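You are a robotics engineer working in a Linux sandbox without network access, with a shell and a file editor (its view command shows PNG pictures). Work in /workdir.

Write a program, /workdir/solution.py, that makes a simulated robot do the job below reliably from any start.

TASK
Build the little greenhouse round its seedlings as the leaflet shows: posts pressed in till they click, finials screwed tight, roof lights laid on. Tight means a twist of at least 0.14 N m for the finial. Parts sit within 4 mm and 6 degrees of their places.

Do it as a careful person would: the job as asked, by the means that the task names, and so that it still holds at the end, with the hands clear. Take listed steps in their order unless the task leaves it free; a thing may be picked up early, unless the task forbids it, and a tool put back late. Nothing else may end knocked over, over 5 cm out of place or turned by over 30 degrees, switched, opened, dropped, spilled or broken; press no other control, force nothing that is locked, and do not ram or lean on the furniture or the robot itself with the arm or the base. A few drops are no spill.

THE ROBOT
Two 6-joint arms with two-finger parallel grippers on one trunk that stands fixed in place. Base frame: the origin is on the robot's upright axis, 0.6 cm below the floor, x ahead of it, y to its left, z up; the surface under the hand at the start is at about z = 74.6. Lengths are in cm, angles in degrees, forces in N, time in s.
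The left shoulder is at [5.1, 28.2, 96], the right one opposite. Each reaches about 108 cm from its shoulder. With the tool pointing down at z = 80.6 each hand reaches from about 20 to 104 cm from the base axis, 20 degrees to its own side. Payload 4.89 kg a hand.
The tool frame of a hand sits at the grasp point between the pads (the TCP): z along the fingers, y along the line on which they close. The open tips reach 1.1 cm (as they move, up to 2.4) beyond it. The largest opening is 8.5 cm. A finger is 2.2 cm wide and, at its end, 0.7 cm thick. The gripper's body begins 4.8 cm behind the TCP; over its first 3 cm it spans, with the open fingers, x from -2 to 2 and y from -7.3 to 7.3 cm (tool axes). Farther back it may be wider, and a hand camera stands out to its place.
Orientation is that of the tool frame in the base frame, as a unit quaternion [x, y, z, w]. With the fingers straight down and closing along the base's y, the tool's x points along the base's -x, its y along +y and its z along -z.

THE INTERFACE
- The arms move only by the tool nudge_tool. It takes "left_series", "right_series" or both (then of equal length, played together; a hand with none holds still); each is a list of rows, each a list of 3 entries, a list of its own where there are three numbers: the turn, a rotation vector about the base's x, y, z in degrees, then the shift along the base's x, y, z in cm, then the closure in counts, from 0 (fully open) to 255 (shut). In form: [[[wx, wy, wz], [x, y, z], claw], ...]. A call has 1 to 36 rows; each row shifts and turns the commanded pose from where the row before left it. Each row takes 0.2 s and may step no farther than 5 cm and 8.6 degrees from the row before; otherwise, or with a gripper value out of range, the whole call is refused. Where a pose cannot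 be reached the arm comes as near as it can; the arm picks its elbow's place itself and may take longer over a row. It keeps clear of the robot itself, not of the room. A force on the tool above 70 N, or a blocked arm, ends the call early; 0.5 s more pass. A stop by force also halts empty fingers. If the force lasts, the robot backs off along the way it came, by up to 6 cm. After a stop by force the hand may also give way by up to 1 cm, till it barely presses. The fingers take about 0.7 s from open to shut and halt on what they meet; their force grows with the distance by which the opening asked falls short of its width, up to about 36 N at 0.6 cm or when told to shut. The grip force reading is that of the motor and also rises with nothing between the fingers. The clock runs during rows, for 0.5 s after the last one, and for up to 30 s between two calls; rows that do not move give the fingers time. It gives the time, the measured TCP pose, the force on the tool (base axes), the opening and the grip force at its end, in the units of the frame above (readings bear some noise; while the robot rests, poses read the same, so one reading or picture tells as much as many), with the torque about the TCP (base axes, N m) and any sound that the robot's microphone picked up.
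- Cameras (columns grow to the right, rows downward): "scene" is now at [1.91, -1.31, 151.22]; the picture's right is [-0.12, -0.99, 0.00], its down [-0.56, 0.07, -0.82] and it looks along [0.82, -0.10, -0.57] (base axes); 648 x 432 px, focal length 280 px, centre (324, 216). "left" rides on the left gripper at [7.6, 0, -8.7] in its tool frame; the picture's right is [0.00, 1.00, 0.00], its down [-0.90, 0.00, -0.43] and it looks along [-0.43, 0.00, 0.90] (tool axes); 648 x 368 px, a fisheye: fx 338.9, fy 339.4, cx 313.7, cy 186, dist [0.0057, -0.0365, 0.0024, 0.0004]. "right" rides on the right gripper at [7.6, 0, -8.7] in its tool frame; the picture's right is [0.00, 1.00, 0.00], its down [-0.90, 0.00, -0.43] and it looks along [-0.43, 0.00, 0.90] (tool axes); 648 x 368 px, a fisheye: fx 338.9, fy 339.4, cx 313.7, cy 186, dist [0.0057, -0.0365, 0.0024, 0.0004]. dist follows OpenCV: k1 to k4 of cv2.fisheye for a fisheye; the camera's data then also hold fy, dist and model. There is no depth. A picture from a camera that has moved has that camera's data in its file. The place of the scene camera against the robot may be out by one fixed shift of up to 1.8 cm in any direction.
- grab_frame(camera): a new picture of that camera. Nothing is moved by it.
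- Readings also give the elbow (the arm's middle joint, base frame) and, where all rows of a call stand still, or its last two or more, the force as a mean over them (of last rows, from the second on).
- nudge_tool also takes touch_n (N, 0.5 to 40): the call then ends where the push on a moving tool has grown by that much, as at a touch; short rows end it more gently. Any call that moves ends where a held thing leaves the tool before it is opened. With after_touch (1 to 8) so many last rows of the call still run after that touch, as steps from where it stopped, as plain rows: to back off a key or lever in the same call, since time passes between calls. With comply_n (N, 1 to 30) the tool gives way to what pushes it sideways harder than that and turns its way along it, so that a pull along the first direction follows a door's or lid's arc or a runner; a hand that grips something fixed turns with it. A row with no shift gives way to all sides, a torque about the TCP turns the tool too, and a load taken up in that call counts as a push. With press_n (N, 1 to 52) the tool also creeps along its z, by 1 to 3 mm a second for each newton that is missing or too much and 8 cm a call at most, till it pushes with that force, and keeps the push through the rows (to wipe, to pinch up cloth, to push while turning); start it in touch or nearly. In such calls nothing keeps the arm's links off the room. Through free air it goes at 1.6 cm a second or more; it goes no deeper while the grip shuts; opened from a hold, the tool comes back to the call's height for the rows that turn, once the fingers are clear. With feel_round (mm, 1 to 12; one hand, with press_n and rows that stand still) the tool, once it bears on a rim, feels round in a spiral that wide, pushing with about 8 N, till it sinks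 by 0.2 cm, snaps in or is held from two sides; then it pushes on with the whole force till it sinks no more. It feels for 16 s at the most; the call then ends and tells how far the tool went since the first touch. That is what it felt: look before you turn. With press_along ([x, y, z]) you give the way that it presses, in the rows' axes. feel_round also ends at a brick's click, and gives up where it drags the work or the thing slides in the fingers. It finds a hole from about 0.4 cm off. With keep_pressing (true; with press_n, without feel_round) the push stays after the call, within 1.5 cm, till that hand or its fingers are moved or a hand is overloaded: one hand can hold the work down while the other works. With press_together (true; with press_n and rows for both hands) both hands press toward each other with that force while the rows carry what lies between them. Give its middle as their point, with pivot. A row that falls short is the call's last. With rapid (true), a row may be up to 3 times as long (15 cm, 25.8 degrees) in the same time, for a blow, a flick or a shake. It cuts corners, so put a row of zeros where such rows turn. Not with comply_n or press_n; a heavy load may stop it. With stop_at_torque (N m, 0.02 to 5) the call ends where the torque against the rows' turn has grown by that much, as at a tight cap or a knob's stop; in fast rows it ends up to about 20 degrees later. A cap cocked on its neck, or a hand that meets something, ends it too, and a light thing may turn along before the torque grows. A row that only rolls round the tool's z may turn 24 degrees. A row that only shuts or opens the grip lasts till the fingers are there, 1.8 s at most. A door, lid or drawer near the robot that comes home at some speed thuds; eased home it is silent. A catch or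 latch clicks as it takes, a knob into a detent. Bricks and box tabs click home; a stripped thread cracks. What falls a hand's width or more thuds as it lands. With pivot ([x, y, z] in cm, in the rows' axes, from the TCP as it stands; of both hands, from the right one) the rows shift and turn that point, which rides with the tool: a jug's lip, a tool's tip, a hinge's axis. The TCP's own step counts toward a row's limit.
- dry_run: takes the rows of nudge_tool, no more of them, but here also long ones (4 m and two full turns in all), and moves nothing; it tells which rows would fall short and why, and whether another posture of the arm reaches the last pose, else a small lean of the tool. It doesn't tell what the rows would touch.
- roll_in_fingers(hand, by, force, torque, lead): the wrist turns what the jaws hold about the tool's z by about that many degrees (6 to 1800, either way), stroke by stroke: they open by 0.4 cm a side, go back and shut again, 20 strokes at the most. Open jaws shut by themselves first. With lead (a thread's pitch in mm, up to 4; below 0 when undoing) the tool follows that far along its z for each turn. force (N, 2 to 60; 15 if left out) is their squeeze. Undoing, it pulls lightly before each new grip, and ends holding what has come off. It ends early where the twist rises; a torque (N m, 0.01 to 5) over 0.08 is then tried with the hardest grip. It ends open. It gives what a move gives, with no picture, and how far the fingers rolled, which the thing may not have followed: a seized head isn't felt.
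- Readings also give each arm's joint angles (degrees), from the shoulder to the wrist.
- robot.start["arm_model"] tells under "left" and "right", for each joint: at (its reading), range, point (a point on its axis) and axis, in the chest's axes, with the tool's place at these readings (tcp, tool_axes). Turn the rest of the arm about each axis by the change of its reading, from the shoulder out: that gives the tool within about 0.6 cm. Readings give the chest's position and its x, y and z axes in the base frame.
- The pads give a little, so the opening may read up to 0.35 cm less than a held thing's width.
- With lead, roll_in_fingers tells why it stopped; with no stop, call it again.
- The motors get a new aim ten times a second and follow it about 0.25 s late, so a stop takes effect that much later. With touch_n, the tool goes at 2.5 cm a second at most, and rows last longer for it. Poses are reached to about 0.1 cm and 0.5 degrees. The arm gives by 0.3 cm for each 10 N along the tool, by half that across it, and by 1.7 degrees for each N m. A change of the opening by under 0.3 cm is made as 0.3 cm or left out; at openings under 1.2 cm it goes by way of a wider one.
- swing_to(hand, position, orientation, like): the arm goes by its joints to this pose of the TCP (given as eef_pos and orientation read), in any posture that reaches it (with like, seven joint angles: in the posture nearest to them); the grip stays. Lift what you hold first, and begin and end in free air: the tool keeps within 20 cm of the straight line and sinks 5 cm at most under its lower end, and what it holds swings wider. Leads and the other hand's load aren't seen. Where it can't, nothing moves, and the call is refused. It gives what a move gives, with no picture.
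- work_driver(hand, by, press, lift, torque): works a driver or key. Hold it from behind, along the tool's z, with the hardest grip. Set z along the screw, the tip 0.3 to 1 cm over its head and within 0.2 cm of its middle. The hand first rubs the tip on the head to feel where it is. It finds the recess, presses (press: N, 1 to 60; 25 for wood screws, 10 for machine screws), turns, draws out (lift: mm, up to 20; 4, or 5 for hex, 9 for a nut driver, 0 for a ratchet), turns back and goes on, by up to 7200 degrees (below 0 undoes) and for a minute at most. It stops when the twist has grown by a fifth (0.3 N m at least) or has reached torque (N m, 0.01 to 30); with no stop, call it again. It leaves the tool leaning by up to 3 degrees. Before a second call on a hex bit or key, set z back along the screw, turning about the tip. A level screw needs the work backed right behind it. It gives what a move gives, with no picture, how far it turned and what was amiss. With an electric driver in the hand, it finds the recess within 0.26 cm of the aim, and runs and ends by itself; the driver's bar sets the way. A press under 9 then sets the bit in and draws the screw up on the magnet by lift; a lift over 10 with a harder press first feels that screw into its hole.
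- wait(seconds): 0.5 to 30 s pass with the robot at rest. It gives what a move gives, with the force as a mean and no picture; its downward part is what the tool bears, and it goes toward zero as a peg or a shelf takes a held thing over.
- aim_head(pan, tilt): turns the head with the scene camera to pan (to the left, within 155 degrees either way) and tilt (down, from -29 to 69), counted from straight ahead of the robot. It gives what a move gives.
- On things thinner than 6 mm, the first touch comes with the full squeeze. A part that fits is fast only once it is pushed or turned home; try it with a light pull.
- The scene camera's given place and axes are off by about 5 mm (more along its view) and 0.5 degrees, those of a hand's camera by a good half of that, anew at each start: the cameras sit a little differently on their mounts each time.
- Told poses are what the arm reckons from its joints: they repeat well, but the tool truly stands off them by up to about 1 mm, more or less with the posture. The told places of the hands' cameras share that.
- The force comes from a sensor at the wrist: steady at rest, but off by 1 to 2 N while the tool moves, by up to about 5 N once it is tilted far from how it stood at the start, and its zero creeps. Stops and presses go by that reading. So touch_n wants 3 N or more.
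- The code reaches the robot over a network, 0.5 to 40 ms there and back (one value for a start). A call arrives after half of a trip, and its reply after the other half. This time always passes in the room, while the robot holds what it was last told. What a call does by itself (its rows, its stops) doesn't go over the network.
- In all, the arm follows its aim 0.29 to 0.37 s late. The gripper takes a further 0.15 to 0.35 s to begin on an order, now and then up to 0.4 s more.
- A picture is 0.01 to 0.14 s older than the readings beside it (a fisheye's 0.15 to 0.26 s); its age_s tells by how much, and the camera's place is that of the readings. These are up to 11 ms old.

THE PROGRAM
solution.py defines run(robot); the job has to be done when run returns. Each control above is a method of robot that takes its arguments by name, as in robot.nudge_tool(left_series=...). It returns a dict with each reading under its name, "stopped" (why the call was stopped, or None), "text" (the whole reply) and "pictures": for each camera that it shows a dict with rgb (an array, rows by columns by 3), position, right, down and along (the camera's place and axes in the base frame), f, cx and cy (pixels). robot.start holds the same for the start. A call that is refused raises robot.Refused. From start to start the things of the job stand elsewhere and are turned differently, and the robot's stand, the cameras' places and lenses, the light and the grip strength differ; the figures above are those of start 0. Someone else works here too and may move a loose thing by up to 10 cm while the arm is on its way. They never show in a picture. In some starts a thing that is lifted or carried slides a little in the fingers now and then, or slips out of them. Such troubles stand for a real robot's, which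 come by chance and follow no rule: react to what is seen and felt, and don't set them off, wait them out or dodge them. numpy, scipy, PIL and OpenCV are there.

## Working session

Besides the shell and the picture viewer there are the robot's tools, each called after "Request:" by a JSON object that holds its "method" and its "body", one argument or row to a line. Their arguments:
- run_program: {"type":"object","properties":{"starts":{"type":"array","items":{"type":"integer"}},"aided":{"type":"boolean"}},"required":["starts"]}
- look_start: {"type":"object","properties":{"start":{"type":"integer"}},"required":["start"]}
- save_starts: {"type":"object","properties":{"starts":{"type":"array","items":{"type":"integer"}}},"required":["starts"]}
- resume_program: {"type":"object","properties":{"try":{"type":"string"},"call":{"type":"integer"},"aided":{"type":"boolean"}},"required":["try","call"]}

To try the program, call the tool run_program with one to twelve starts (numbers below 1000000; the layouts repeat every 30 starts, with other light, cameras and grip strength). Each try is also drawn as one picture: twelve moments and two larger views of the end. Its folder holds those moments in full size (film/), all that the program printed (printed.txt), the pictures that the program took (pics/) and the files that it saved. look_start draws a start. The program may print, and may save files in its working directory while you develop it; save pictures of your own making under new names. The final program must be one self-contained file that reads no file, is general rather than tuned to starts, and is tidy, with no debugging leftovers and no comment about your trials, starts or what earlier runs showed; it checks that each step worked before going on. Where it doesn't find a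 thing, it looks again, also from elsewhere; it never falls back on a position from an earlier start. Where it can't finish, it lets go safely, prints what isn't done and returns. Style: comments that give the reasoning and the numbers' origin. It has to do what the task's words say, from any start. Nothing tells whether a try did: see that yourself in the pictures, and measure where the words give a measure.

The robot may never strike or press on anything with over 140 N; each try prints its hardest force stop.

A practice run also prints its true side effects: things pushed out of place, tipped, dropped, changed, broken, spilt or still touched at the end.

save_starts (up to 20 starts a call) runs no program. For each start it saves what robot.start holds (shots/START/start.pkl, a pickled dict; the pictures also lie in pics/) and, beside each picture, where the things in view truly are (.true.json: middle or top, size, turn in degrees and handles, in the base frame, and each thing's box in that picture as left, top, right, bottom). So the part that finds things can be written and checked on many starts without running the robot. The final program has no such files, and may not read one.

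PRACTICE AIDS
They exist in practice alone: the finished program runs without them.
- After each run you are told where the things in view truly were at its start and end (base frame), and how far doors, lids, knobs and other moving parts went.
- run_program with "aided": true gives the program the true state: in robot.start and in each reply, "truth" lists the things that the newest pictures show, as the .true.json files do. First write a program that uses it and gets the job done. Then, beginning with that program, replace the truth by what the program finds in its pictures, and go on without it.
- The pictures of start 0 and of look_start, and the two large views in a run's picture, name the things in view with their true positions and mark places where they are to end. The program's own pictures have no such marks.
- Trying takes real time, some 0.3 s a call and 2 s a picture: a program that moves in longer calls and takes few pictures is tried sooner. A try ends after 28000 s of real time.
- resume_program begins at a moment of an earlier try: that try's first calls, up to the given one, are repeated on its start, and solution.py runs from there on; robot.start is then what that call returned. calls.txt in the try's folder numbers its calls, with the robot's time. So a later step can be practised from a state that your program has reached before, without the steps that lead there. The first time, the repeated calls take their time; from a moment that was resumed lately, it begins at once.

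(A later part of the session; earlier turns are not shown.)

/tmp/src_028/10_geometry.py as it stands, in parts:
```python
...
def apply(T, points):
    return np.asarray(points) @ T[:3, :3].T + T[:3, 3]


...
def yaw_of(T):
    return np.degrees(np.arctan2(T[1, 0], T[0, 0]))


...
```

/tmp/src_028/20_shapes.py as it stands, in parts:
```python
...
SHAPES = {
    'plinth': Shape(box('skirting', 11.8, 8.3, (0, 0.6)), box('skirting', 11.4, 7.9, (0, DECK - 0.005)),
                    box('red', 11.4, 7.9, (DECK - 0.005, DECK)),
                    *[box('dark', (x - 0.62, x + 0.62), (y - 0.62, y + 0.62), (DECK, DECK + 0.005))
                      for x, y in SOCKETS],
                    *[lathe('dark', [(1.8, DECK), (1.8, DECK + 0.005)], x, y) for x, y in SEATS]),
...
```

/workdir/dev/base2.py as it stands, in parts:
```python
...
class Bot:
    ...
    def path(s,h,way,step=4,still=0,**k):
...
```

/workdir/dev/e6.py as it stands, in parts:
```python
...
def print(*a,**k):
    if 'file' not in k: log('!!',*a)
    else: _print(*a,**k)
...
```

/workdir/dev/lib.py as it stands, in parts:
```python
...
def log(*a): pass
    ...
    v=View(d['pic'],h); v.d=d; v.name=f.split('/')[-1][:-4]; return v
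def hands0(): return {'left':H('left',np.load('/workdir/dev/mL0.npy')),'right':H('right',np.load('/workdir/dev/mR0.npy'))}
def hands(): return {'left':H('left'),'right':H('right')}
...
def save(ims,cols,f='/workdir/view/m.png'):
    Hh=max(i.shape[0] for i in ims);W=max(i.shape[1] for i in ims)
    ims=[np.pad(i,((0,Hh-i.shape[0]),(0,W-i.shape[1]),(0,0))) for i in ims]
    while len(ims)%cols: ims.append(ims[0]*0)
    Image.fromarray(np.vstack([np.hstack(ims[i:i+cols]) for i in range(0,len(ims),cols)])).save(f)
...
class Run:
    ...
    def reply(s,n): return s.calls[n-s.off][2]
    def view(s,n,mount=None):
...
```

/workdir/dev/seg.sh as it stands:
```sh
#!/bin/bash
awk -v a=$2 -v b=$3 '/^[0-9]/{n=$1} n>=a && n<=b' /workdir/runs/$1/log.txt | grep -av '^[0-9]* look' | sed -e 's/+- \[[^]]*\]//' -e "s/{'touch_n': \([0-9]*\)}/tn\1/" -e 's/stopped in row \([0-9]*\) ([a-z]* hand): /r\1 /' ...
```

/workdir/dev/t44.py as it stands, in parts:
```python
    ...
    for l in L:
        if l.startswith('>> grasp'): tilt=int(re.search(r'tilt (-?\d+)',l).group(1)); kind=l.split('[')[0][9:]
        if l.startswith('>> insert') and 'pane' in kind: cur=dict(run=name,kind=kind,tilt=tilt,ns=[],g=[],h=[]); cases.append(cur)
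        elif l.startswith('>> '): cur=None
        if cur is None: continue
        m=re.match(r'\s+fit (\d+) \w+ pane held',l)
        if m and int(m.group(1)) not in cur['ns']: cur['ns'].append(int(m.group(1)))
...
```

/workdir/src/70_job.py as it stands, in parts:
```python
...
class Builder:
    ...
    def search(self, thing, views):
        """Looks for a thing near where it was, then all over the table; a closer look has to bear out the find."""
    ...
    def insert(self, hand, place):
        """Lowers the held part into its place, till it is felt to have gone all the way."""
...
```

```bash
cd /workdir && sed -n 80,140p dev/lib.py; cat dev/wrap.py
```

```text
    out=[]
    with open(f,'rb') as h:
        while True:
            try: out.append(pickle.load(h))
            except EOFError: return out
class Run:
    def __init__(s,name):
        s.dir=sorted(glob.glob(f'/workdir/runs/{name}*'))[0] if not os.path.isdir(f'/workdir/runs/{name}') else f'/workdir/runs/{name}'
        s.calls=stream(s.dir+'/calls.pkl'); s.fits=stream(s.dir+'/fits.pkl')
        first=[int(l.split()[0]) for l in open(s.dir+'/log.txt') if l[0].isdigit()][0]; s.off=first-1
    def reply(s,n): return s.calls[n-s.off][2]
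    def view(s,n,mount=None):
        name,k,q=s.calls[n-s.off]; p=dict(q['pictures'][k['camera']]); p['rgb']=cv2.imdecode(p['rgb'],1); c=k['camera']
        m=n
        while c+'_eef_pos' not in s.reply(m): m-=1
        l=s.reply(m)
        if mount is None:
            f=[f for f in s.fits if f['hand']==c]; mount=min(f,key=lambda f:abs(f['n']-n))['mount'] if f else np.eye(4)
        h=H(c,mount); h.T=pose(l[c+'_eef_pos'],Rotation.from_quat(l[c+'_orientation']).as_rotvec(degrees=True)); h.width=l[c+'_width']
        v=View(p,h); v.name=str(n); return v
    def state(s,f):
        th=[Thing(k,T) for k,T,p in f['state']]
        for t,(k,T,p) in zip(th,f['state']):
            if p is not None: t.attach(th[p])
        return th,th[f['index']]
def scene_of(f):
    d=eval(open(f).read()); sc=Scene(); th=sc.things=[Thing(k,np.array(T)) for k,T,p in d['things']]; sc.table=th[0]
    for t,(k,T,p) in zip(th,d['things']):
        if p and not isinstance(p,str): t.parent=th[p]
    return sc
def plan_view(sc,name='',extra=(),s=6):
    im=np.full((72*s,120*s,3),255,np.uint8); Ti=inv(sc.table.T)
    px=lambda P:(np.stack([118-apply(Ti,P)[...,1],66-apply(Ti,P)[...,0]],-1)*s).astype(np.int32)
    for t in sc.things[1:]:
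        c={'plinth':(160,60,40),'pot':(230,120,60),'finial':(200,170,0),'roof light':(120,120,120)}.get(t.kind,(0,0,255) if 'pane' in t.kind else (0,140,60))
        cv2.polylines(im,[cv2.convexHull(px(apply(t.T,t.shape.corners)))],True,c,1,cv2.LINE_AA)
    for t in extra: cv2.polylines(im,[cv2.convexHull(px(apply(t.T,t.shape.corners)))],True,(255,0,255),1,cv2.LINE_AA)
    cv2.polylines(im,[px(apply(sc.table.T,np.array([(0,120,0),(0,0,0),(66,0,0)])))],False,(0,0,0),1)
    for side in (1,-1):
        a=np.linspace(-1.3,1.3,60); cv2.polylines(im,[px(arm_base(side)+90*np.stack([np.cos(a),np.sin(a),0*a],-1))],False,(200,200,200),1)
    cv2.putText(im,str(name),(3,14),0,.5,(0,0,0),1); return im

# ================= development wrapper (not part of the final program)
import pickle as _pk, base64 as _b64, time as _time, zlib as _z
np.set_printoptions(precision=2,suppress=True,linewidth=200)
_LOG=open('log.txt','w')
def log(*a): print(*a,file=_LOG,flush=True)
class Spy:
    def __init__(s,robot,n=0):
        s._r=robot; s.Refused=robot.Refused; s.n=n; s.start=robot.start; s._f=open('calls.pkl','wb')
        if 'left_eef_pos' not in s.start: s.start=s.wait(seconds=.5)
        _pk.dump(('start',{},{k:v for k,v in s.start.items() if k!='pictures'}),s._f)
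    def __getattr__(s,name):
        def call(**k):
            r=getattr(s._r,name)(**k); s.n+=1; q=dict(r)
            if name=='grab_frame':
                p=dict(r['pictures'][k['camera']]); p['rgb']=cv2.imencode('.png',p['rgb'])[1]; q['pictures']={k['camera']:p}
                r['pictures'][k['camera']]['n']=s.n; log(s.n,'look',k['camera']); s.truth=r.get('truth')
            else:
                q.pop('pictures',None)
                h=k.get('hand') or ('left' if 'left_series' in k else 'right'); rows=k.get(h+'_series',[])
                extra=[x.replace("the force on the tool changed by as much as was asked; the commanded pose now lies on the row's line, as far along as the tool got",'TOUCH').replace("the force on the tool changed by as much as was asked; the commanded pose now lies on the row's line, as far along as th",'TOUCH')[:200] for x in r['text'].split('\n') if not x.startswith(('left_','right_','chest','head','time','left joints','right joints'))]
                log(s.n,name[:5],h[0],len(rows),np.sum([a[1] for a in rows],0) if rows else '',rows[-1][2] if rows else '',{a:b for a,b in k.items() if 'series' not in a and a!='hand'} or '','t',r['time'],'p',r[h+'_eef_pos'],'F',r[h+'_force'],'T',r[h+'_wrist_torque'],'w',r[h+'_width'],*extra)
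            _pk.dump((name,k,q),s._f); s._f.flush()
            return r
        return call
_vi=View.__init__
def _v(self,picture,hand): _vi(self,picture,hand); self.name=str(picture.get('n'))
View.__init__=_v
_refit=refit; _FITS=open('fits.pkl','wb')
def refit(thing,views,things,spread,about=None):
    state=[(t.kind,t.T,things.index(t.parent) if t.parent in things else None) for t in things]
    f=_refit(thing,views,things,spread,about)
    if len(views)<=3:
        v=views[0]; log('   fit',v.name,thing.kind,'held' if isinstance(thing.parent,Hand) else '',f.change,'+-',f.doubt,'share %.2f/%.2f of %d'%(f.share,f.weakest,f.count))
        _pk.dump(dict(n=int(v.name),ns=[int(w.name) for w in views],share=f.share,weakest=f.weakest,change=f.change,state=state,index=things.index(thing),spread=spread,about=about,mount=v.hand.mount,hand=v.hand.name,T=v.fingers.T,width=v.hand.width,after=thing.T),_FITS); _FITS.flush()
    return f
def _trace(cls,name):
    fn=getattr(cls,name)
    def w(self,*a,**k):
        log('>>',name,*[x if isinstance(x,str) else x.kind+str(x.T[:3,3]) if isinstance(x,Thing) else '%s|%.0f'%(x[:3,3],yaw_of(x)) if np.shape(x)==(4,4) else '%s tilt %.0f cost %.1f'%(x.arm,x.grasp.tilt,x.cost) if isinstance(x,Carry) and x.cost<np.inf else '' for x in a])
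        return fn(self,*a,**k)
    setattr(cls,name,w)
for _n in ('survey','find_again','grasp','insert','set_aside','put_down','slide','install','let_go','drag'): _trace(Builder,_n)
def checkpoint(b,name):
    th=b.scene.things; up=lambda t: t.parent.name if isinstance(t.parent,Hand) else th.index(t.parent) if t.parent else None
    d=dict(n=b.hands['left'].robot.n,things=[(t.kind,t.local.tolist(),up(t)) for t in th],busy=b.busy,hands={n:(h.mount.tolist(),h.closure) for n,h in b.hands.items()})
    open('cp_%d.txt'%d['n'],'w').write(repr(d)); log('## checkpoint',b.hands['left'].robot.n,name)
def restore(robot,d):
    b=Builder(Spy(robot,d['n'])); th=b.scene.things=[Thing(k,np.array(T)) for k,T,p in d['things']]; b.scene.table=th[0]; b.house=th[1]; b.busy=d['busy']
    for t,(k,T,p) in zip(th,d['things']):
        if isinstance(p,str): t.parent=b.hands[p]; b.hands[p].load=t
        elif p: t.parent=th[p]
    for n,(m,c) in d['hands'].items(): b.hands[n].mount=np.array(m); b.hands[n].closure=c
    return b
```

```bash
cd /workdir && cat > dev/t45.py <<'EOF'
# pane insertions: fitted pane pose in the tool frame, plinth yaw error vs truth, torque on the way down
import sys; sys.path.insert(0,'/workdir/dev')
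from lib import *
import re
rows=[]
for d in sorted(glob.glob('/workdir/runs/%s_start*'%sys.argv[1])):
    name=d.split('/')[-1]
    try: r=Run(name)
    except Exception as e: continue
    L=open(d+'/log.txt',errors='ignore').read().split('\n'); cur=None; tilt=0; cases=[]
    for l in L:
        if l.startswith('>> grasp'): tilt=int(re.search(r'tilt (-?\d+)',l).group(1)); kind=l.split('[')[0][9:]
        if l.startswith('>> insert') and 'pane' in kind: cur=dict(run=name,kind=kind,tilt=tilt,ns=[],h=[],calls=[]); cases.append(cur)
        elif l.startswith('>> '): cur=None
        if cur is None: continue
        m=re.match(r'\s+fit (\d+) \w+ pane held',l)
        if m and int(m.group(1)) not in cur['ns']: cur['ns'].append(int(m.group(1)))
        if l.startswith('height'): cur['h'].append(round(float(l.split()[-1]),2))
        if l[:1].isdigit() and len(cur['ns'])==2 and 'touch_n' in l: cur['calls'].append(int(l.split()[0]))
    for c in cases:
        if len(c['ns'])<2: continue
        n=c['ns'][1]; fs=[f for f in r.fits if f['n']==n]
        pen=lambda f:f['share']-(0.1 if f['spread'][-1]>(.3 if 'pane' in f['state'][f['index']][0] else 1) else 0)
        p=max([f for f in fs if 'pane' in f['state'][f['index']][0]],key=pen); h=[f for f in fs if 'plinth' in f['state'][f['index']][0]]
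        if not h: continue
        h=max(h,key=pen)
        loc=inv(p['T'])@p['after']; half=SHAPES[c['kind']].corners[:,0].max()
        ys=apply(loc,np.array([(half,0,0),(-half,0,0),(half,0,10),(-half,0,10)]))[:,1]
        tr=[t for t in r.reply(n).get('truth') or [] if 'plinth' in t['name']]
        e=(yaw_of(h['after'])-tr[0]['yaw']+90)%180-90 if tr else np.nan
        hand=p['hand']; tq=[]
        for k in c['calls'][:5]:
            q=r.reply(k); tq.append('%+.2f%s'%(np.array(q[hand+'_wrist_torque'])@p['after'][:3,1],'T' if q['stopped'] else ' '))
        rows.append((name,c['kind'][:5],c['tilt'],n,ys,e,len(c['ns']),tq))
        print(name[-3:],c['kind'][:5],'%3d'%c['tilt'],n,hand[0],'y',' '.join('%+.2f'%y for y in ys),'d %+.2f'%(ys[1]-ys[0]),'yawerr %+.2f'%e,len(c['ns']),*tq)
EOF
python dev/t45.py 028
```

```text
227 long   10 291 r y -0.02 +0.01 -0.01 +0.02 d +0.03 yawerr +0.28 2 -0.03  +0.11  +0.04  -0.06  +0.12T
227 long   10 319 r y -0.03 -0.01 -0.01 +0.01 d +0.02 yawerr +0.31 2 -0.08  +0.03  -0.01  -0.16  -0.13T
227 short  10 347 r y -0.03 +0.01 -0.02 +0.02 d +0.04 yawerr +0.31 2 +0.02  +0.28  +0.13  +0.08  -0.01T
227 short -18 392 r y -0.02 +0.00 -0.04 -0.02 d +0.02 yawerr +0.14 2 -0.05  -0.01  -0.14  -0.09  -0.03T
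242 long   10 288 l y +0.00 -0.00 +0.02 +0.01 d -0.01 yawerr -0.31 2 -0.09  +0.22  +0.31  +0.22  -0.04T
242 long   10 316 l y -0.04 -0.12 -0.02 -0.11 d -0.08 yawerr -0.50 2 +0.03  +0.32  +0.14  +0.07  -0.06T
242 short   0 368 l y -0.04 -0.01 -0.01 +0.02 d +0.02 yawerr -1.05 2 -0.03  +0.28  +0.18  +0.09  +0.05T
242 short -10 396 l y -0.04 -0.02 -0.02 -0.00 d +0.02 yawerr -0.12 2 -0.03  +0.30  +0.14  +0.00  +0.17T
245 long    0 265 l y -0.06 -0.06 -0.05 -0.05 d -0.00 yawerr -0.76 2 -0.15  +0.35  +0.30  +0.18  +0.16T
245 long    0 293 l y -0.07 -0.07 -0.05 -0.05 d +0.00 yawerr -0.34 2 -0.11  +0.27  +0.26  +0.26  -0.11T
245 short   0 321 l y -0.09 -0.09 -0.05 -0.05 d -0.00 yawerr -0.20 2 +0.10  +0.37  +0.15  +0.09  +0.04T
245 short   0 349 l y -0.04 -0.04 -0.02 -0.02 d -0.00 yawerr +0.02 2 +0.07  +0.15  +0.09  +0.11  +0.13T
252 long    0 304 l y -0.04 -0.02 -0.03 -0.01 d +0.02 yawerr -0.36 2 -0.00  +0.36  +0.27  +0.32  +0.12T
252 long   10 332 l y -0.02 -0.32 +0.00 -0.29 d -0.30 yawerr +0.01 6 -0.04  +0.06T +0.02T +0.01T +0.04T
270 long    0 311 l y -0.05 -0.06 -0.03 -0.04 d -0.01 yawerr -0.17 2 -0.03  +0.05T +0.20  +0.39  -0.06T
270 long   10 337 l y -0.07 -0.09 -0.05 -0.07 d -0.02 yawerr -0.46 2 +0.02  +0.16  +0.08  +0.02  +0.08T
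270 short  10 366 l y -0.07 -0.08 -0.04 -0.05 d -0.01 yawerr -0.43 2 -0.16  -0.06  -0.16  -0.18  -0.27T
270 short   0 391 l y -0.04 -0.05 -0.03 -0.04 d -0.02 yawerr -0.14 2 -0.08  +0.06  -0.05  -0.11  -0.16T
271 long    0 265 l y -0.09 -0.07 -0.04 -0.03 d +0.01 yawerr +0.32 2 -0.04  +0.20  +0.05  +0.00  +0.01T
271 long    0 294 l y -0.06 -0.11 -0.02 -0.07 d -0.05 yawerr +0.17 2 -0.01  +0.42  +0.37  +0.42  +0.29T
271 short   0 319 l y -0.02 -0.01 -0.00 +0.00 d +0.00 yawerr +0.21 2 -0.01  +0.21  +0.22  +0.25  +0.06T
271 short -10 347 l y -0.00 -0.00 +0.02 +0.02 d +0.00 yawerr +0.02 2 -0.13  +0.06  -0.02  -0.19  -0.11T
274 long    0 318 l y +0.02 +0.05 -0.02 +0.01 d +0.03 yawerr +0.41 2 -0.03  +0.27  +0.25  +0.24  -0.05T
274 long    0 345 l y -0.00 -0.07 +0.01 -0.06 d -0.07 yawerr +0.26 2 -0.01  +0.19  +0.09  -0.11  -0.03T
274 short  10 373 l y -0.02 +0.01 -0.03 +0.01 d +0.04 yawerr +0.15 2 +0.10  +0.28  +0.20  +0.28  +0.16T
274 short   0 401 l y -0.01 -0.01 +0.00 +0.00 d -0.00 yawerr -0.07 2 +0.08  +0.24  +0.02  +0.01  +0.07T
278 long   10 270 l y -0.03 -0.07 -0.02 -0.06 d -0.04 yawerr +0.16 2 -0.14  +0.03  +0.08  -0.13  -0.03T
278 long   10 299 l y -0.02 -0.05 -0.01 -0.04 d -0.03 yawerr -0.09 2 -0.21  -0.01  +0.01  -0.14  +0.16T
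278 short  10 324 l y -0.02 -0.05 -0.01 -0.04 d -0.03 yawerr +0.03 2 +0.03  +0.18  +0.00  +0.01  +0.14T
278 short   0 350 l y -0.03 -0.03 -0.02 -0.02 d +0.01 yawerr +0.06 2 +0.10  +0.17  +0.09  +0.15  +0.05T
280 long   10 305 l y -0.01 +0.01 -0.01 +0.00 d +0.02 yawerr +0.22 2 +0.05  +0.33  +0.38  +0.13  +0.10T
280 long   10 334 l y +0.01 -0.00 +0.01 -0.00 d -0.01 yawerr +0.50 2 +0.04  +0.30  +0.16  +0.38  +0.07T
280 short  10 359 l y -0.01 +0.02 -0.02 +0.01 d +0.03 yawerr +0.48 2 +0.23  +0.43  +0.19  +0.03  +0.17T
280 short -10 403 l y -0.03 +0.00 -0.01 +0.03 d +0.04 yawerr +0.27 2 +0.13  +0.35  +0.31  +0.37  +0.26T
283 long   10 271 l y +0.01 +0.03 +0.03 +0.04 d +0.01 yawerr -0.41 2 +0.02  +0.31  +0.36  +0.18 
283 long   10 298 l y +0.03 +0.05 +0.04 +0.05 d +0.01 yawerr -0.66 2 +0.03  +0.34  +0.26  +0.27  +0.01T
283 short -25 344 r y -0.03 -0.03 -0.03 -0.03 d +0.00 yawerr -0.48 6 -0.18  -0.09T +0.03T
283 short   0 423 r y +0.01 +0.04 -0.01 +0.02 d +0.03 yawerr -0.33 2 +0.05  +0.16  +0.02  -0.04  -0.05T
283 short   0 449 l y +0.00 +0.00 +0.02 +0.02 d -0.00 yawerr -0.10 2 +0.03  +0.12  -0.03  -0.03  -0.01T
285 long    0 314 l y -0.05 -0.06 -0.02 -0.02 d -0.01 yawerr -0.69 2 -0.02  +0.31  +0.27  +0.39  +0.15T
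285 long   10 341 l y -0.03 -0.03 -0.01 -0.01 d +0.00 yawerr +0.14 2 -0.01  +0.31  +0.16  +0.06  +0.22T
285 short  10 369 l y -0.02 -0.02 -0.02 -0.02 d +0.00 yawerr +0.22 2 -0.03  +0.11  -0.00  -0.03  -0.05T
285 short -10 399 l y -0.02 -0.01 +0.00 +0.01 d +0.01 yawerr +0.50 2 -0.00  +0.13  +0.07  +0.11  +0.08T
288 long    0 274 l y -0.00 -0.06 +0.01 -0.05 d -0.06 yawerr +0.75 2 -0.03  +0.33  +0.26  +0.22  +0.28T
288 long   10 302 l y -0.01 -0.02 -0.00 -0.01 d -0.01 yawerr +0.47 2 -0.07  +0.01  -0.02  +0.01  -0.07T
288 short  10 330 l y +0.00 -0.02 +0.02 +0.00 d -0.02 yawerr +0.50 2 -0.04  +0.26  +0.12  +0.06  +0.02T
288 short   0 355 l y -0.05 -0.06 -0.02 -0.04 d -0.01 yawerr +0.31 2 +0.09  +0.20  +0.15  +0.18  +0.06T
```

```bash
cd /workdir && for r in 023 026 027; do python dev/t45.py $r > /tmp/t45_$r.txt; wc -l /tmp/t45_$r.txt; awk '{d=$12<0?-$12:$12; if (d>0.1 || $15>2 || $16 ~ /T/ || $17 ~ /T/ || $18 ~ /T/ || $3<-20) print}' /tmp/t45_$r.txt; done; bash dev/seg.sh 028_start283 338 381 130 | grep -v plinth
```

```text
44 /tmp/t45_023.txt
154 short -10 366 l y +0.00 +0.05 +0.00 +0.05 d +0.05 yawerr -0.30 4 -0.04  +0.10T +0.10T
161 short -10 374 l y -0.05 -0.04 -0.02 -0.02 d +0.00 yawerr +0.61 2 -0.03T +0.02T -0.10  -0.16  -0.12T
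163 short -25 337 r y -0.02 -0.01 -0.02 -0.01 d +0.00 yawerr +0.04 2 -0.02  -0.01  -0.22  -0.34  -0.21T
163 short   0 365 l y -0.00 -0.02 +0.00 -0.01 d -0.01 yawerr -0.26 4 +0.12T +0.06T +0.37T
165 short -25 351 l y -0.01 -0.02 -0.01 -0.02 d -0.01 yawerr -0.25 2 +0.11  +0.40  +0.27  +0.49  +0.26T
168 short   0 329 l y -0.01 -0.04 +0.01 -0.01 d -0.02 yawerr -0.45 4 +0.07  +0.30  +0.10T
169 short -10 380 l y -0.02 -0.01 +0.02 +0.03 d +0.02 yawerr +0.57 2 +0.05  +0.04  +0.04T -0.35  -0.09T
44 /tmp/t45_026.txt
210 short -25 364 l y +0.01 +0.03 +0.02 +0.04 d +0.01 yawerr -0.61 6 +0.02T
210 short -25 421 l y +0.02 +0.03 +0.02 +0.03 d +0.01 yawerr -0.51 6 -0.03  +0.07  -0.17  -0.22  -0.13T
210 short -25 483 l y +0.02 +0.03 +0.03 +0.03 d +0.01 yawerr -0.50 6 -0.08T -0.15T +0.09T
210 short -25 542 l y +0.02 +0.01 +0.03 +0.02 d -0.01 yawerr -0.51 6 +0.05  +0.21T +0.09T -0.06T -0.09T
210 short -25 631 l y +0.02 +0.03 +0.02 +0.03 d +0.01 yawerr -0.26 2 +0.00  -0.07  +0.01  -0.05  +0.03T
211 short -10 351 l y -0.05 -0.03 -0.02 -0.00 d +0.02 yawerr +0.39 2 +0.05  +0.01T -0.10  -0.28  -0.20T
220 long   10 302 l y -0.02 -0.05 -0.02 -0.04 d -0.02 yawerr +0.30 2 -0.16  +0.03T +0.07  +0.12  -0.11T
221 short -10 434 l y -0.03 +0.01 -0.01 +0.03 d +0.04 yawerr -0.53 4 -0.06  -0.01T +0.15T
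46 /tmp/t45_027.txt
210 long    0 321 l y +0.03 -0.00 +0.01 -0.02 d -0.03 yawerr -0.22 6 -0.03  -0.03  -0.07  -0.08T +0.04T
217 short   0 399 l y -0.03 -0.04 -0.01 -0.03 d -0.02 yawerr +0.01 2 -0.03  +0.15T +0.20  +0.09  -0.05T
227 short -18 389 r y -0.08 +0.02 -0.10 +0.00 d +0.10 yawerr +0.37 6 -0.27  +0.08T +0.26T
242 short -10 383 l y -0.02 -0.07 -0.02 -0.07 d -0.05 yawerr +0.22 6 +0.21  +0.04T +0.19T
246 short -10 353 l y -0.11 -0.11 -0.06 -0.06 d -0.00 yawerr +0.20 2 -0.03  +0.03  -0.08T -0.10T -0.01T
253 long   10 274 l y +0.00 -0.01 +0.02 +0.01 d -0.01 yawerr -0.22 4 -0.05  +0.18T +0.22T
253 long   10 315 l y -0.02 -0.01 +0.01 +0.02 d +0.01 yawerr +0.01 2 -0.10  -0.18  -0.14T -0.04  -0.06T
255 short -10 392 l y -0.05 -0.03 -0.03 -0.01 d +0.02 yawerr +0.08 4 -0.04  +0.21T +0.11T
338 r 5 [-0.03 -0.02 4.5 ] 255 p [84.64 14.12 87.99] F [-0.2 -1.3 0.2] w 0.4
>> insert [-9.8 0. 2.4]|-90
339 r 15 [3.85 -31.63 10.54] 255 p [88.42 -17.55 98.48] F [0.2 -0.8 0.1] w 0.4
pivot 5.199999999999928 False
 fit 340 short pane held [0. -0.02 0. 0.01 0. 0.02] 0.87/0.85 of 35
341 r 2 [-0.33 1.16 -0.11] 255 p [88.07 -16.37 98.43] F [0.1 -1.3 0.1] w 0.4
342 r 28 [0.02 -0.02 -4.06] 255 tn4 p [88.08 -16.36 94.13] F [-0.3 -1.4 1.2] w 0.4
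343 r 3 [0.6 -0.41 2.04] 255 p [88.71 -16.77 96.2] F [0.1 -1.0 -0.1] w 0.4
pivot 5.199999999999928 False
 fit 344 short pane held [0. -0.03 0. 0.01 0. 0.01] 0.81/0.81 of 42
345 r 1 [-0.02 -0.05 -0.23] 255 p [88.7 -16.87 96.0] F [-0.4 -1.0 0.3] w 0.4
346 r 6 [-0.01 0.05 -0.83] 255 tn4 p [88.71 -16.75 95.16] F [-0.2 -1.6 0.3] w 0.4
347 r 2 [0.07 0.19 0.01] 255 p [88.74 -16.57 95.15] F [-0.7 -1.3 -0.2] w 0.4
348 r 5 [-0.18 -0.65 -0.32] 255 tn4 p [88.71 -16.82 95.06] F [-0.6 -1.1 1.3] w 0.4 r4 TOUCH
349 r 5 [-0.18 -0.49 -0.53] 255 tn4 p [88.67 -16.9 95.18] F [0.0 -1.7 1.7] w 0.4 r3 TOUCH
height 9.888078107571957
350 r 4 [-0.18 -0.52 3.39] 255 p [88.43 -17.37 98.43] F [0.0 -1.1 0.0] w 0.4
pivot 5.09999999999993 False
 fit 351 short pane held [0. -0.01 0. 0. 0. 0.01] 0.85/0.84 of 31
352 r 2 [-0.3 0.98 -0.06] 255 p [88.22 -16.37 98.35] F [0.1 -1.4 0.3] w 0.4
353 r 27 [-0.09 -0.02 -3.98] 255 tn4 p [88.2 -16.3 94.28] F [-0.3 -1.2 0.6] w 0.4
354 r 3 [0.52 -0.47 1.89] 255 p [88.74 -16.85 96.16] F [-0.3 -1.1 -0.1] w 0.4
pivot 5.299999999999926 False
 fit 355 short pane held [0. -0.02 0. 0. 0. 0.03] 0.94/0.89 of 35
356 r 1 [-0.01 0.02 -0.19] 255 p [88.72 -16.82 95.97] F [-0.1 -1.0 0.3] w 0.4
357 r 6 [0.01 -0.01 -0.8 ] 255 tn4 p [88.74 -16.83 95.19] F [-0.1 -1.4 0.5] w 0.4
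358 r 2 [0.08 0.25 -0.02] 255 p [88.79 -16.6 95.21] F [-0.3 -1.6 0.3] w 0.4
359 r 6 [-0.19 -0.63 -0.38] 255 tn4 p [88.68 -17.09 95.11] F [-0.4 -1.3 1.5] w 0.4 r6 TOUCH
360 r 5 [-0.11 -0.23 -0.58] 255 tn4 p [88.64 -17.07 95.07] F [-0.4 -1.1 0.2] w 0.4 r3 TOUCH
height 9.765577673576246
361 r 4 [-0.11 -0.36 3.5 ] 255 p [88.53 -17.36 98.52] F [0.0 -1.1 -0.1] w 0.4
pivot 5.09999999999993 False
 fit 362 short pane held [0. -0.02 0. 0.01 0. 0.02] 0.82/0.83 of 32
363 r 2 [-0.38 0.96 -0.15] 255 p [88.18 -16.42 98.41] F [0.1 -1.6 0.1] w 0.4
364 r 27 [-0.03 0.02 -4.04] 255 tn4 p [88.2 -16.38 94.35] F [-0.4 -1.4 0.6] w 0.4
365 r 3 [0.54 -0.39 1.82] 255 p [88.73 -16.82 96.16] F [-0.2 -1.3 -0.6] w 0.4
pivot 5.199999999999928 False
 fit 366 short pane held [0. -0.03 0. 0.01 0. 0.02] 0.72/0.74 of 42
 fit 366 short pane held [0. -0.03 0. 0.01 0. 0.05] 0.78/0.76 of 42
367 r 1 [-0.01 -0.01 -0.19] 255 p [88.72 -16.78 96.0] F [-0.1 -1.2 0.2] w 0.4
368 r 1 [0. -0.05 -0.03] 255 p [88.71 -16.88 95.94] F [-0.1 -1.0 0.3] w 0.4
369 r 1 [0.01 0.05 0.03] 255 p [88.71 -16.87 95.92] F [-0.2 -1.1 0.4] w 0.4
370 r 1 [0.01 0.04 0.05] 255 p [88.74 -16.74 96.01] F [-0.3 -1.4 -0.1] w 0.4
371 r 6 [-0.02 -0.09 -0.84] 255 tn4 p [88.73 -16.79 95.17] F [0.0 -1.3 0.3] w 0.4
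372 r 2 [0.08 0.22 -0. ] 255 p [88.78 -16.61 95.17] F [-0.1 -1.5 0.2] w 0.4
373 r 5 [-0.19 -0.62 -0.34] 255 tn4 p [88.64 -17.11 95.05] F [-0.3 -1.1 1.9] w 0.4 r5 TOUCH
374 r 4 [-0.08 -0.21 -0.52] 255 tn4 p [88.64 -17.09 95.0] F [-0.4 -1.5 1.2] w 0.4 r4 TOUCH
375 r 19 [-0.08 -0.23 -9.17] 255 tn8 p [88.68 -17.02 94.69] F [0.0 -1.3 0.1] w 0.4 r4 TOUCH
height 9.366749378970141
376 r 34 [-0.12 -0.3 -10.16] 255 tn10 p [88.69 -16.94 94.05] F [-0.2 -1.2 -0.2] w 0.4 r6 TOUCH
height 8.733160175266988
377 r 32 [-0.13 -0.38 -9.52] 255 tn10 p [88.74 -16.85 91.49] F [1.3 4.0 5.2] w 0.4 r13 TOUCH
height 6.16573470480985
378 r 24 [-0.18 -0.47 -6.96] 255 tn10 p [88.76 -16.83 89.94] F [0.5 0.4 1.8] w 0.4 r10 TOUCH
height 4.613515707977157
379 r 8 [-0.24 -0.59 8.63] 255 p [88.52 -17.49 98.56] F [-0.1 -1.3 -0.6] w 0.4
!! the short pane does not go in; trying again
380 wait r 0 {'seconds': 0.5} p [88.53 -17.49 98.55] F [-0.3 -1.3 -0.3] w 0.4
>> put_down [84.25 12.29 73.73]|79 pane rack[90.96 11.06 73.13]
381 r 15 [-4.16 31.52 -12.02] 255 tn15 p [84.38 13.99 86.54] F [-0.1 -1.4 0.6] w 0.4
```

```bash
cd /workdir && python dev/vp.py 028_283:340 028_283:344 028_283:351 028_283:355 028_227:392 && python - <<'EOF'
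import sys; sys.path.insert(0,'/workdir/dev')
from lib import *
a=np.array(Image.open('/workdir/view/m.png')); r=Run('028_start283')
b=np.hstack([r.view(340).rgb,r.view(344).rgb]); b=np.pad(b,((0,0),(0,a.shape[1]-b.shape[1]),(0,0)))
Image.fromarray(np.vstack([a,b])).save('/workdir/view/m.png')
EOF
sed -n 1,96p src/60_plan.py
```

```text
# ---------------------------------------------------------------- planning

class Grasp:
    """The tool's pose against a part, the part's width there, and whether it can be fitted when so held."""

    def __init__(self, T, width, tilt, builds):
        self.T, self.width, self.tilt, self.builds = T, width, tilt, builds


def pinches(low, bite, spots, tilts=(0, 10, 20, 30), rest=np.eye(4), builds=True):
    """Grasps from above, for a part that has the pose `rest` on the table.

    low:   the height that the finger tips go down to.
    bite:  how far above the tips it is pinched.
    spots: where it can be pinched: x, y, the side that the camera is on, and its width there.
    tilts: how far the hand may lean toward that side.
    """
    grasps = []
    for (x, y, yaw, width), tilt in itertools.product(spots, tilts):
        T, tip = upright(x, y, 0, yaw + 180) @ pose(turn=(0, -tilt, 0)) @ DOWN, tip_reach(width)
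        # As the hand leans, a shallow pinch moves toward the pads' lower corner.
        T[:2, 3] -= T[:2, :3] @ (max(0, 1.1 - bite) * np.clip(tilt / 30, -1, 1), 0, tip - bite)
        T[2, 3] = low + abs(T[2, :3]) @ (1.1, 0, tip)
        grasps.append(Grasp(inv(rest) @ T, width, tilt, builds))
    return grasps


class Handling:
    """How a kind of part is held.

    folds: how many turns about its upright leave it looking the same.
    entry: how far it slides down into its place.
    """

    def __init__(self, folds, entry, grasps):
        self.entry, self.grasps, self.rests = entry, grasps, []
        self.turns = np.array([upright(yaw=360 * k / folds) for k in range(folds)])

    def lying(self, rest, lows, width, builds, along=(0,)):
        """Adds how it lies when toppled, top toward -x. The hand leans that way to take it, and the
        other way to stand it up; held otherwise, it can only be laid down elsewhere."""
        self.rests = [upright(yaw=yaw) @ rest for yaw in range(0, 360, 45)]
        self.grasps += pinches(lows[0], 0.55, [(0, 0, 0, width)], (-40, -50), rest, builds)
        for low, x in itertools.product(lows, along):
            self.grasps += pinches(low, 0.55, [(x, 0, yaw, width) for yaw in (0, 180)], (0, 20, 40), rest, False)
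        return self


# Long parts are pinched off their middle, so that the camera, 7.7 cm to the side, sees one end go in.
FAR = (0, 10, 20, 30, 40, 50)           # leaning brings the wrist nearer
ENDWAYS = (0, -10, -18, -25, 10)        # leaning further the other way would hide that end
HANDLING = {
    'plinth': Handling(2, 0, pinches(1.5, 0.5, [(6, 0, yaw, 2) for yaw in (0, 180)] + [
        (9.6, y, yaw, 3.6) for y in (-2.8, 2.8) for yaw in (90, 270)], (0, 10, 20))),
    'pot': Handling(24, 1.2, pinches(2.2, 1.2, [(0, 0, 0, 4.22)], FAR)).lying(
        pose((3.45, 0, 1.47), (0, -79, 0)), (1.4, 2.55), 4.22, True),     # 2.55 clears the plinth
    'post': Handling(4, 1.2, pinches(7, 1.5, [(0, 0, 0, 1.8)])).lying(
        pose((8, 0, 0.9), (0, -90, 0)), (0.3, 1.15), 1.8, True, (-1.4, 0.8, 3, 5.2, 7.4)),
    'long pane': Handling(2, 10, pinches(7, 1.5, [(5.75, 0, 0, 0.4)], ENDWAYS)),
    'short pane': Handling(2, 10, pinches(7, 1.5, [(2.25, 0, 0, 0.4)], ENDWAYS)),
    'gable': Handling(2, 0.8, pinches(1.4, 1.4, [(1.5, 0, 0, 1.8)])
                      + pinches(1.95, 1.2, [(1.5, 0, 0, 1.8)])).lying(      # 1.95 clears the post rack
        pose((6.35, 0, 0.9), (0, -90, 0)) @ upright(yaw=90), (0.2,), 0.6, False),     # by its stud
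    'beam': Handling(2, 1.9, pinches(0.15, 0.4, [(3.2, 0, 0, 2.4)]) + pinches(
        0.3, 0.4, [(x, 0, 0, 2.4) for x in (-10, -6.5, -3.2, 0, 6.5, 10)], (0, 20), builds=False)),
    # A finial is screwed about the tool's axis, so that has to be its own.
    'finial': Handling(24, 0.9, pinches(0.15, 0.45, [(0, 0, 0, 2.2)], FAR[:1])
                       + pinches(0.15, 0.45, [(0, 0, 0, 2.2)], FAR[1:], builds=False)).lying(
        pose((0.67, 0, 1.61), (0, -123, 0)), (0.3, 0.75), 2.2, False),     # 0.75 clears the plinth's foot
    'roof light': Handling(2, 1.2, pinches(1.38, 0.65, [(0, 0, yaw, 1.47) for yaw in range(0, 180, 30)], FAR)),
    # Not a part, but the spot on one where the tips of the shut fingers are set to drag it.
    'spot': Handling(24, 0, pinches(0.2, 0, [(0, 0, 0, 0)], FAR)),
}
# So near the table the hand can't turn a finial all the way up, but let go at 30 degrees it rights itself.
HANDLING['finial'].rests += [upright(yaw=yaw) @ pose((0, 0, 1), (0, -30, 0)) for yaw in range(0, 360, 45)]
SLOPE = pose((0, 4.38, EAVES + 2.86), (-30, 0, 0)) @ upright(z=-0.6)
# The leaflet's steps: the kind of part, and its places on the plinth.
STEPS = {
    'pot': [upright(x, y, DECK - 1.2) for x, y in SEATS],
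    'post': [upright(x, y, DECK) for x, y in SOCKETS],
    'long pane': [upright(0, 6.3 * i, DECK) for i in BOTH],
    'short pane': [upright(9.8 * i, 0, DECK, 90) for i in BOTH],
    'gable': [upright(9.8 * i, 0, EAVES, 90) for i in BOTH],
    'beam': [upright(0, 0, RIDGE)],
    'finial': [upright(9.8 * i, 0, RIDGE + 1) for i in BOTH],
    'roof light': [SLOPE, upright(yaw=180) @ SLOPE],
}
APPROACH = 4.5      # from this far above a grasp the open fingers are clear of any part


def elbow_room(scene, side, wrist):
    """The gap between these wrist joints and the other hand, or the wall at the table's right end."""
    return np.minimum(off_other_hand(side, wrist) - 4, apply(inv(scene.table.T), wrist)[..., 1].min(-1) - 6)
```

View /workdir/view/m.png

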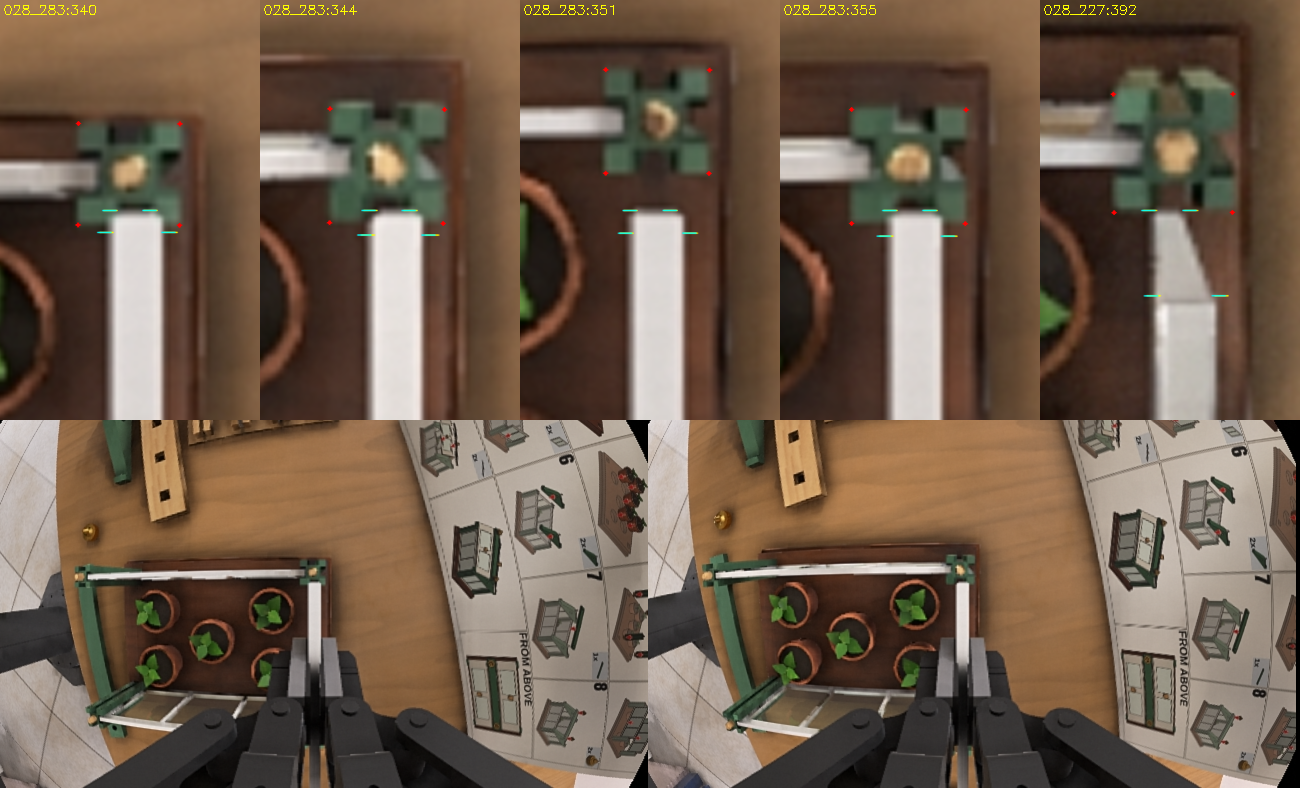

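```bash
cd /workdir && for d in runs/028_*; do echo -n "${d: -3}: "; grep -a "^pivot\|>> grasp.*pane" $d/log.txt | sed -e 's/.*grasp \(.\).*tilt \(-*[0-9]*\).*/|\1\2:/' | awk '/^pivot/{printf "%.1f%s ",$2,($3=="True"?"H":"");next}{printf "%s ",$0}'; echo; done; sed -n 103,200p src/60_plan.py
```

```text
227: |s0: |l10: -0.4 0.2 |l10: 0.9 -0.1 |s10: -0.0 0.3 |s10: |s-18: 0.2 0.3 
242: |s0: |l10: -1.7 0.6 |l10: -0.2 -0.7 |s0: |s10: |s0: -0.4 -0.2 |s-10: -1.2 0.1 
245: |l0: -0.1 -0.7 |l0: -0.5 0.2 |s0: 0.1 0.1 |s0: 0.3 -0.1 
252: |s0: |l0: -0.2 0.4 |l10: -0.8 0.2 -15.0 -15.0 -15.0 -15.0 |l10: 
270: |s0: |l0: -0.5 0.3 |l10: -0.8 0.4 |s10: 0.5 0.2 |s0: 0.4 -0.5 
271: |s0: |l0: -0.0 0.5 |l0: -0.6 -0.2 |s0: -0.3 0.1 |s-10: 0.2 -0.2 
274: |s0: |l0: -0.2 0.3 |l0: 1.1 0.3 |s10: -0.7 -0.1 |s0: 0.4 -0.1 
278: |l10: -0.2 -0.2 |l10: 0.2 0.3 |s10: -0.6 0.3 |s0: -1.2 0.2 
280: |s10: |l10: 0.4 0.3 |l10: -0.0 -0.0 |s10: 1.8 -0.7 |s0: |s-10: -0.4 -0.3 
283: |s0: |l10: 0.2 -0.3 |l10: -0.5 -0.4 |s0: |s-25: 5.2 5.2 5.1 5.3 5.1 5.2 |s-25: |s0: -0.5 0.3 |s0: -0.2 0.3 
285: |s0: |l0: 2.4 0.7 |l10: -1.1 0.2 |s10: -0.5 0.2 |s-10: 0.6 -0.2 
288: |s0: |l0: 3.7 -0.1 |l10: -0.1 0.8 |s10: -0.3 -0.0 |s0: -0.5 0.1 
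def efforts(scene, kind, poses, building=False, spare=0.2):
    """How awkward it is to hold a part at each of these poses, by pose, arm, grasp and turn of the
    part; inf where the arm is too short, or would meet the wall or the other hand."""
    handling = HANDLING[kind]
    poses = np.asarray(poses)[:, None] @ handling.turns
    result = np.full((len(poses), 2, len(handling.grasps), len(handling.turns)), np.inf, np.float32)
    for g, grasp in enumerate(handling.grasps):
        if building and not grasp.builds:
            continue
        T = raised(poses @ grasp.T, max(APPROACH, handling.entry + 2) if building else APPROACH)
        tilt = np.degrees(np.arccos(np.clip(-T[..., 2, 2], -1, 1)))
        for a, side in enumerate(SIDES.values()):
            stretch, roll, wrist = posture(side, T)
            if building and 'pane' in kind:     # it goes in askew, and may have pivoted in the fingers
                askew = raised(poses @ dipped(kind, 0, 1.2) @ grasp.T, handling.entry + 0.3)
                stretch = np.maximum(stretch, posture(side, askew)[0])
            cost = (tilt / 25) ** 2 + abs(grasp.tilt) / 40 + abs(roll) / 300 + 1.5 * ramp(stretch, 76, 80) ** 2
            cost += not grasp.builds
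            cost[(stretch > FULL_STRETCH - spare) | (abs(roll) > 160) | (tilt > 51)
                 | (elbow_room(scene, side, wrist) < 0)] = np.inf
            result[:, a, g] = cost
    return result


def crowding(things, side, place, grasp, slack):
    """The cost of having little room round the hand; inf if it would touch."""
    table, *rest = things
    T, points = place @ grasp.T, gripper_points(grasp.width, grasp.width and grasp.width + 2 * slack)
    gap = room_round(rest, side, T, points)
    return np.inf if gap < 0.12 or room_round([table], side, T, points) < 0.1 else 3 * ramp(gap, 1.2, 0) ** 2


def cheapest(costs, extra, most=400):
    """The index with the least cost + extra(index), and that sum. Extras are dear, so few are asked for."""
    best = None, np.inf
    for flat in np.argsort(costs, axis=None)[:most]:
        index = np.unravel_index(flat, np.shape(costs))
        if costs[index] >= best[1]:
            break
        best = min(best, (index, costs[index] + extra(*index)), key=lambda b: b[1])
    return best


def best_turn(scene, part, T, costs, a, g, slack=0.7):
    """Which turn of a part at T suits arm a and grasp g best, given the efforts, and at what cost."""
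    handling, things, side = HANDLING[part.kind], scene.others(part), list(SIDES.values())[a]
    return cheapest(costs[a, g], lambda t: crowding(things, side, T @ handling.turns[t], handling.grasps[g], slack))


class Carry:
    """The best arm and grasp to bring a part from one pose to another; cost is inf if there is none.
    A slide keeps the part's ends as they are, where a carry may swap them."""

    def __init__(self, scene, part, start, end, building=False, slide=False, busy=None):
        handling = HANDLING[part.kind]
        costs = [efforts(scene, part.kind, [start])[0], efforts(scene, part.kind, [end], building)[0]]
        if slide:
            costs = [sum(costs) / 2] * 2
        chosen = {}

        def extra(a, g):
            take = best_turn(scene, part, start, costs[0], a, g)
            put = take if slide else best_turn(scene, part, end, costs[1], a, g, 0.5)
            chosen[a, g] = take[0], put[0]
            return take[1] + put[1] - least[a, g]

        least = costs[0].min(-1) + costs[1].min(-1)
        # Changing arms takes time, and what has been tried already may fail in the same way again.
        dislike = [[0.7 * (name != busy) + part.tried.count((a, g)) for g in range(len(handling.grasps))]
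                   for a, name in enumerate(SIDES)]
        self.choice, self.cost = cheapest(least + dislike, extra)
        if self.choice:
            self.arm, self.grasp = list(SIDES)[self.choice[0]], handling.grasps[self.choice[1]]
            self.take_turn, self.put_turn = (handling.turns[t] for t in chosen[self.choice])


def footprint(scene, things, move=np.eye(4)):
    """Points round the things, just above the table, after this move."""
    points = np.vstack([apply(move @ t.T, t.shape.rim) for t in things])
    points[:, 2] = scene.level + 0.1
    return points


def in_the_way(scene, thing, goal):
    """What a thing would meet if it slid to the goal, or leave without room for the fingers, and the
    points that it sweeps."""
    start, turn = thing.T, yaw_of(inv(thing.T) @ goal)
    moves = [pose(share * (goal - start)[:3, 3]) @ start @ upright(yaw=share * turn) @ inv(start)
             for share in np.linspace(0, 1, 9)]
    swept = [footprint(scene, family(thing, scene.things), move) for move in moves]
    met = []
    for other in scene.others(thing, scene.table):
        before, least, after = (sideways_gap(other, points) for points in (swept[0], np.vstack(swept), swept[-1]))
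        loose = other.kind in STEPS and not other.parent
        # The emptied post rack may stand too close to the pane rack, and may then be nudged a little.
        margin = -1.5 if other.kind == 'post rack' and thing.kind == 'pane rack' else 1
        if least < min(margin, before - 0.05) or loose and after < min(3.2, before - 0.05):
            met.append(other)
```

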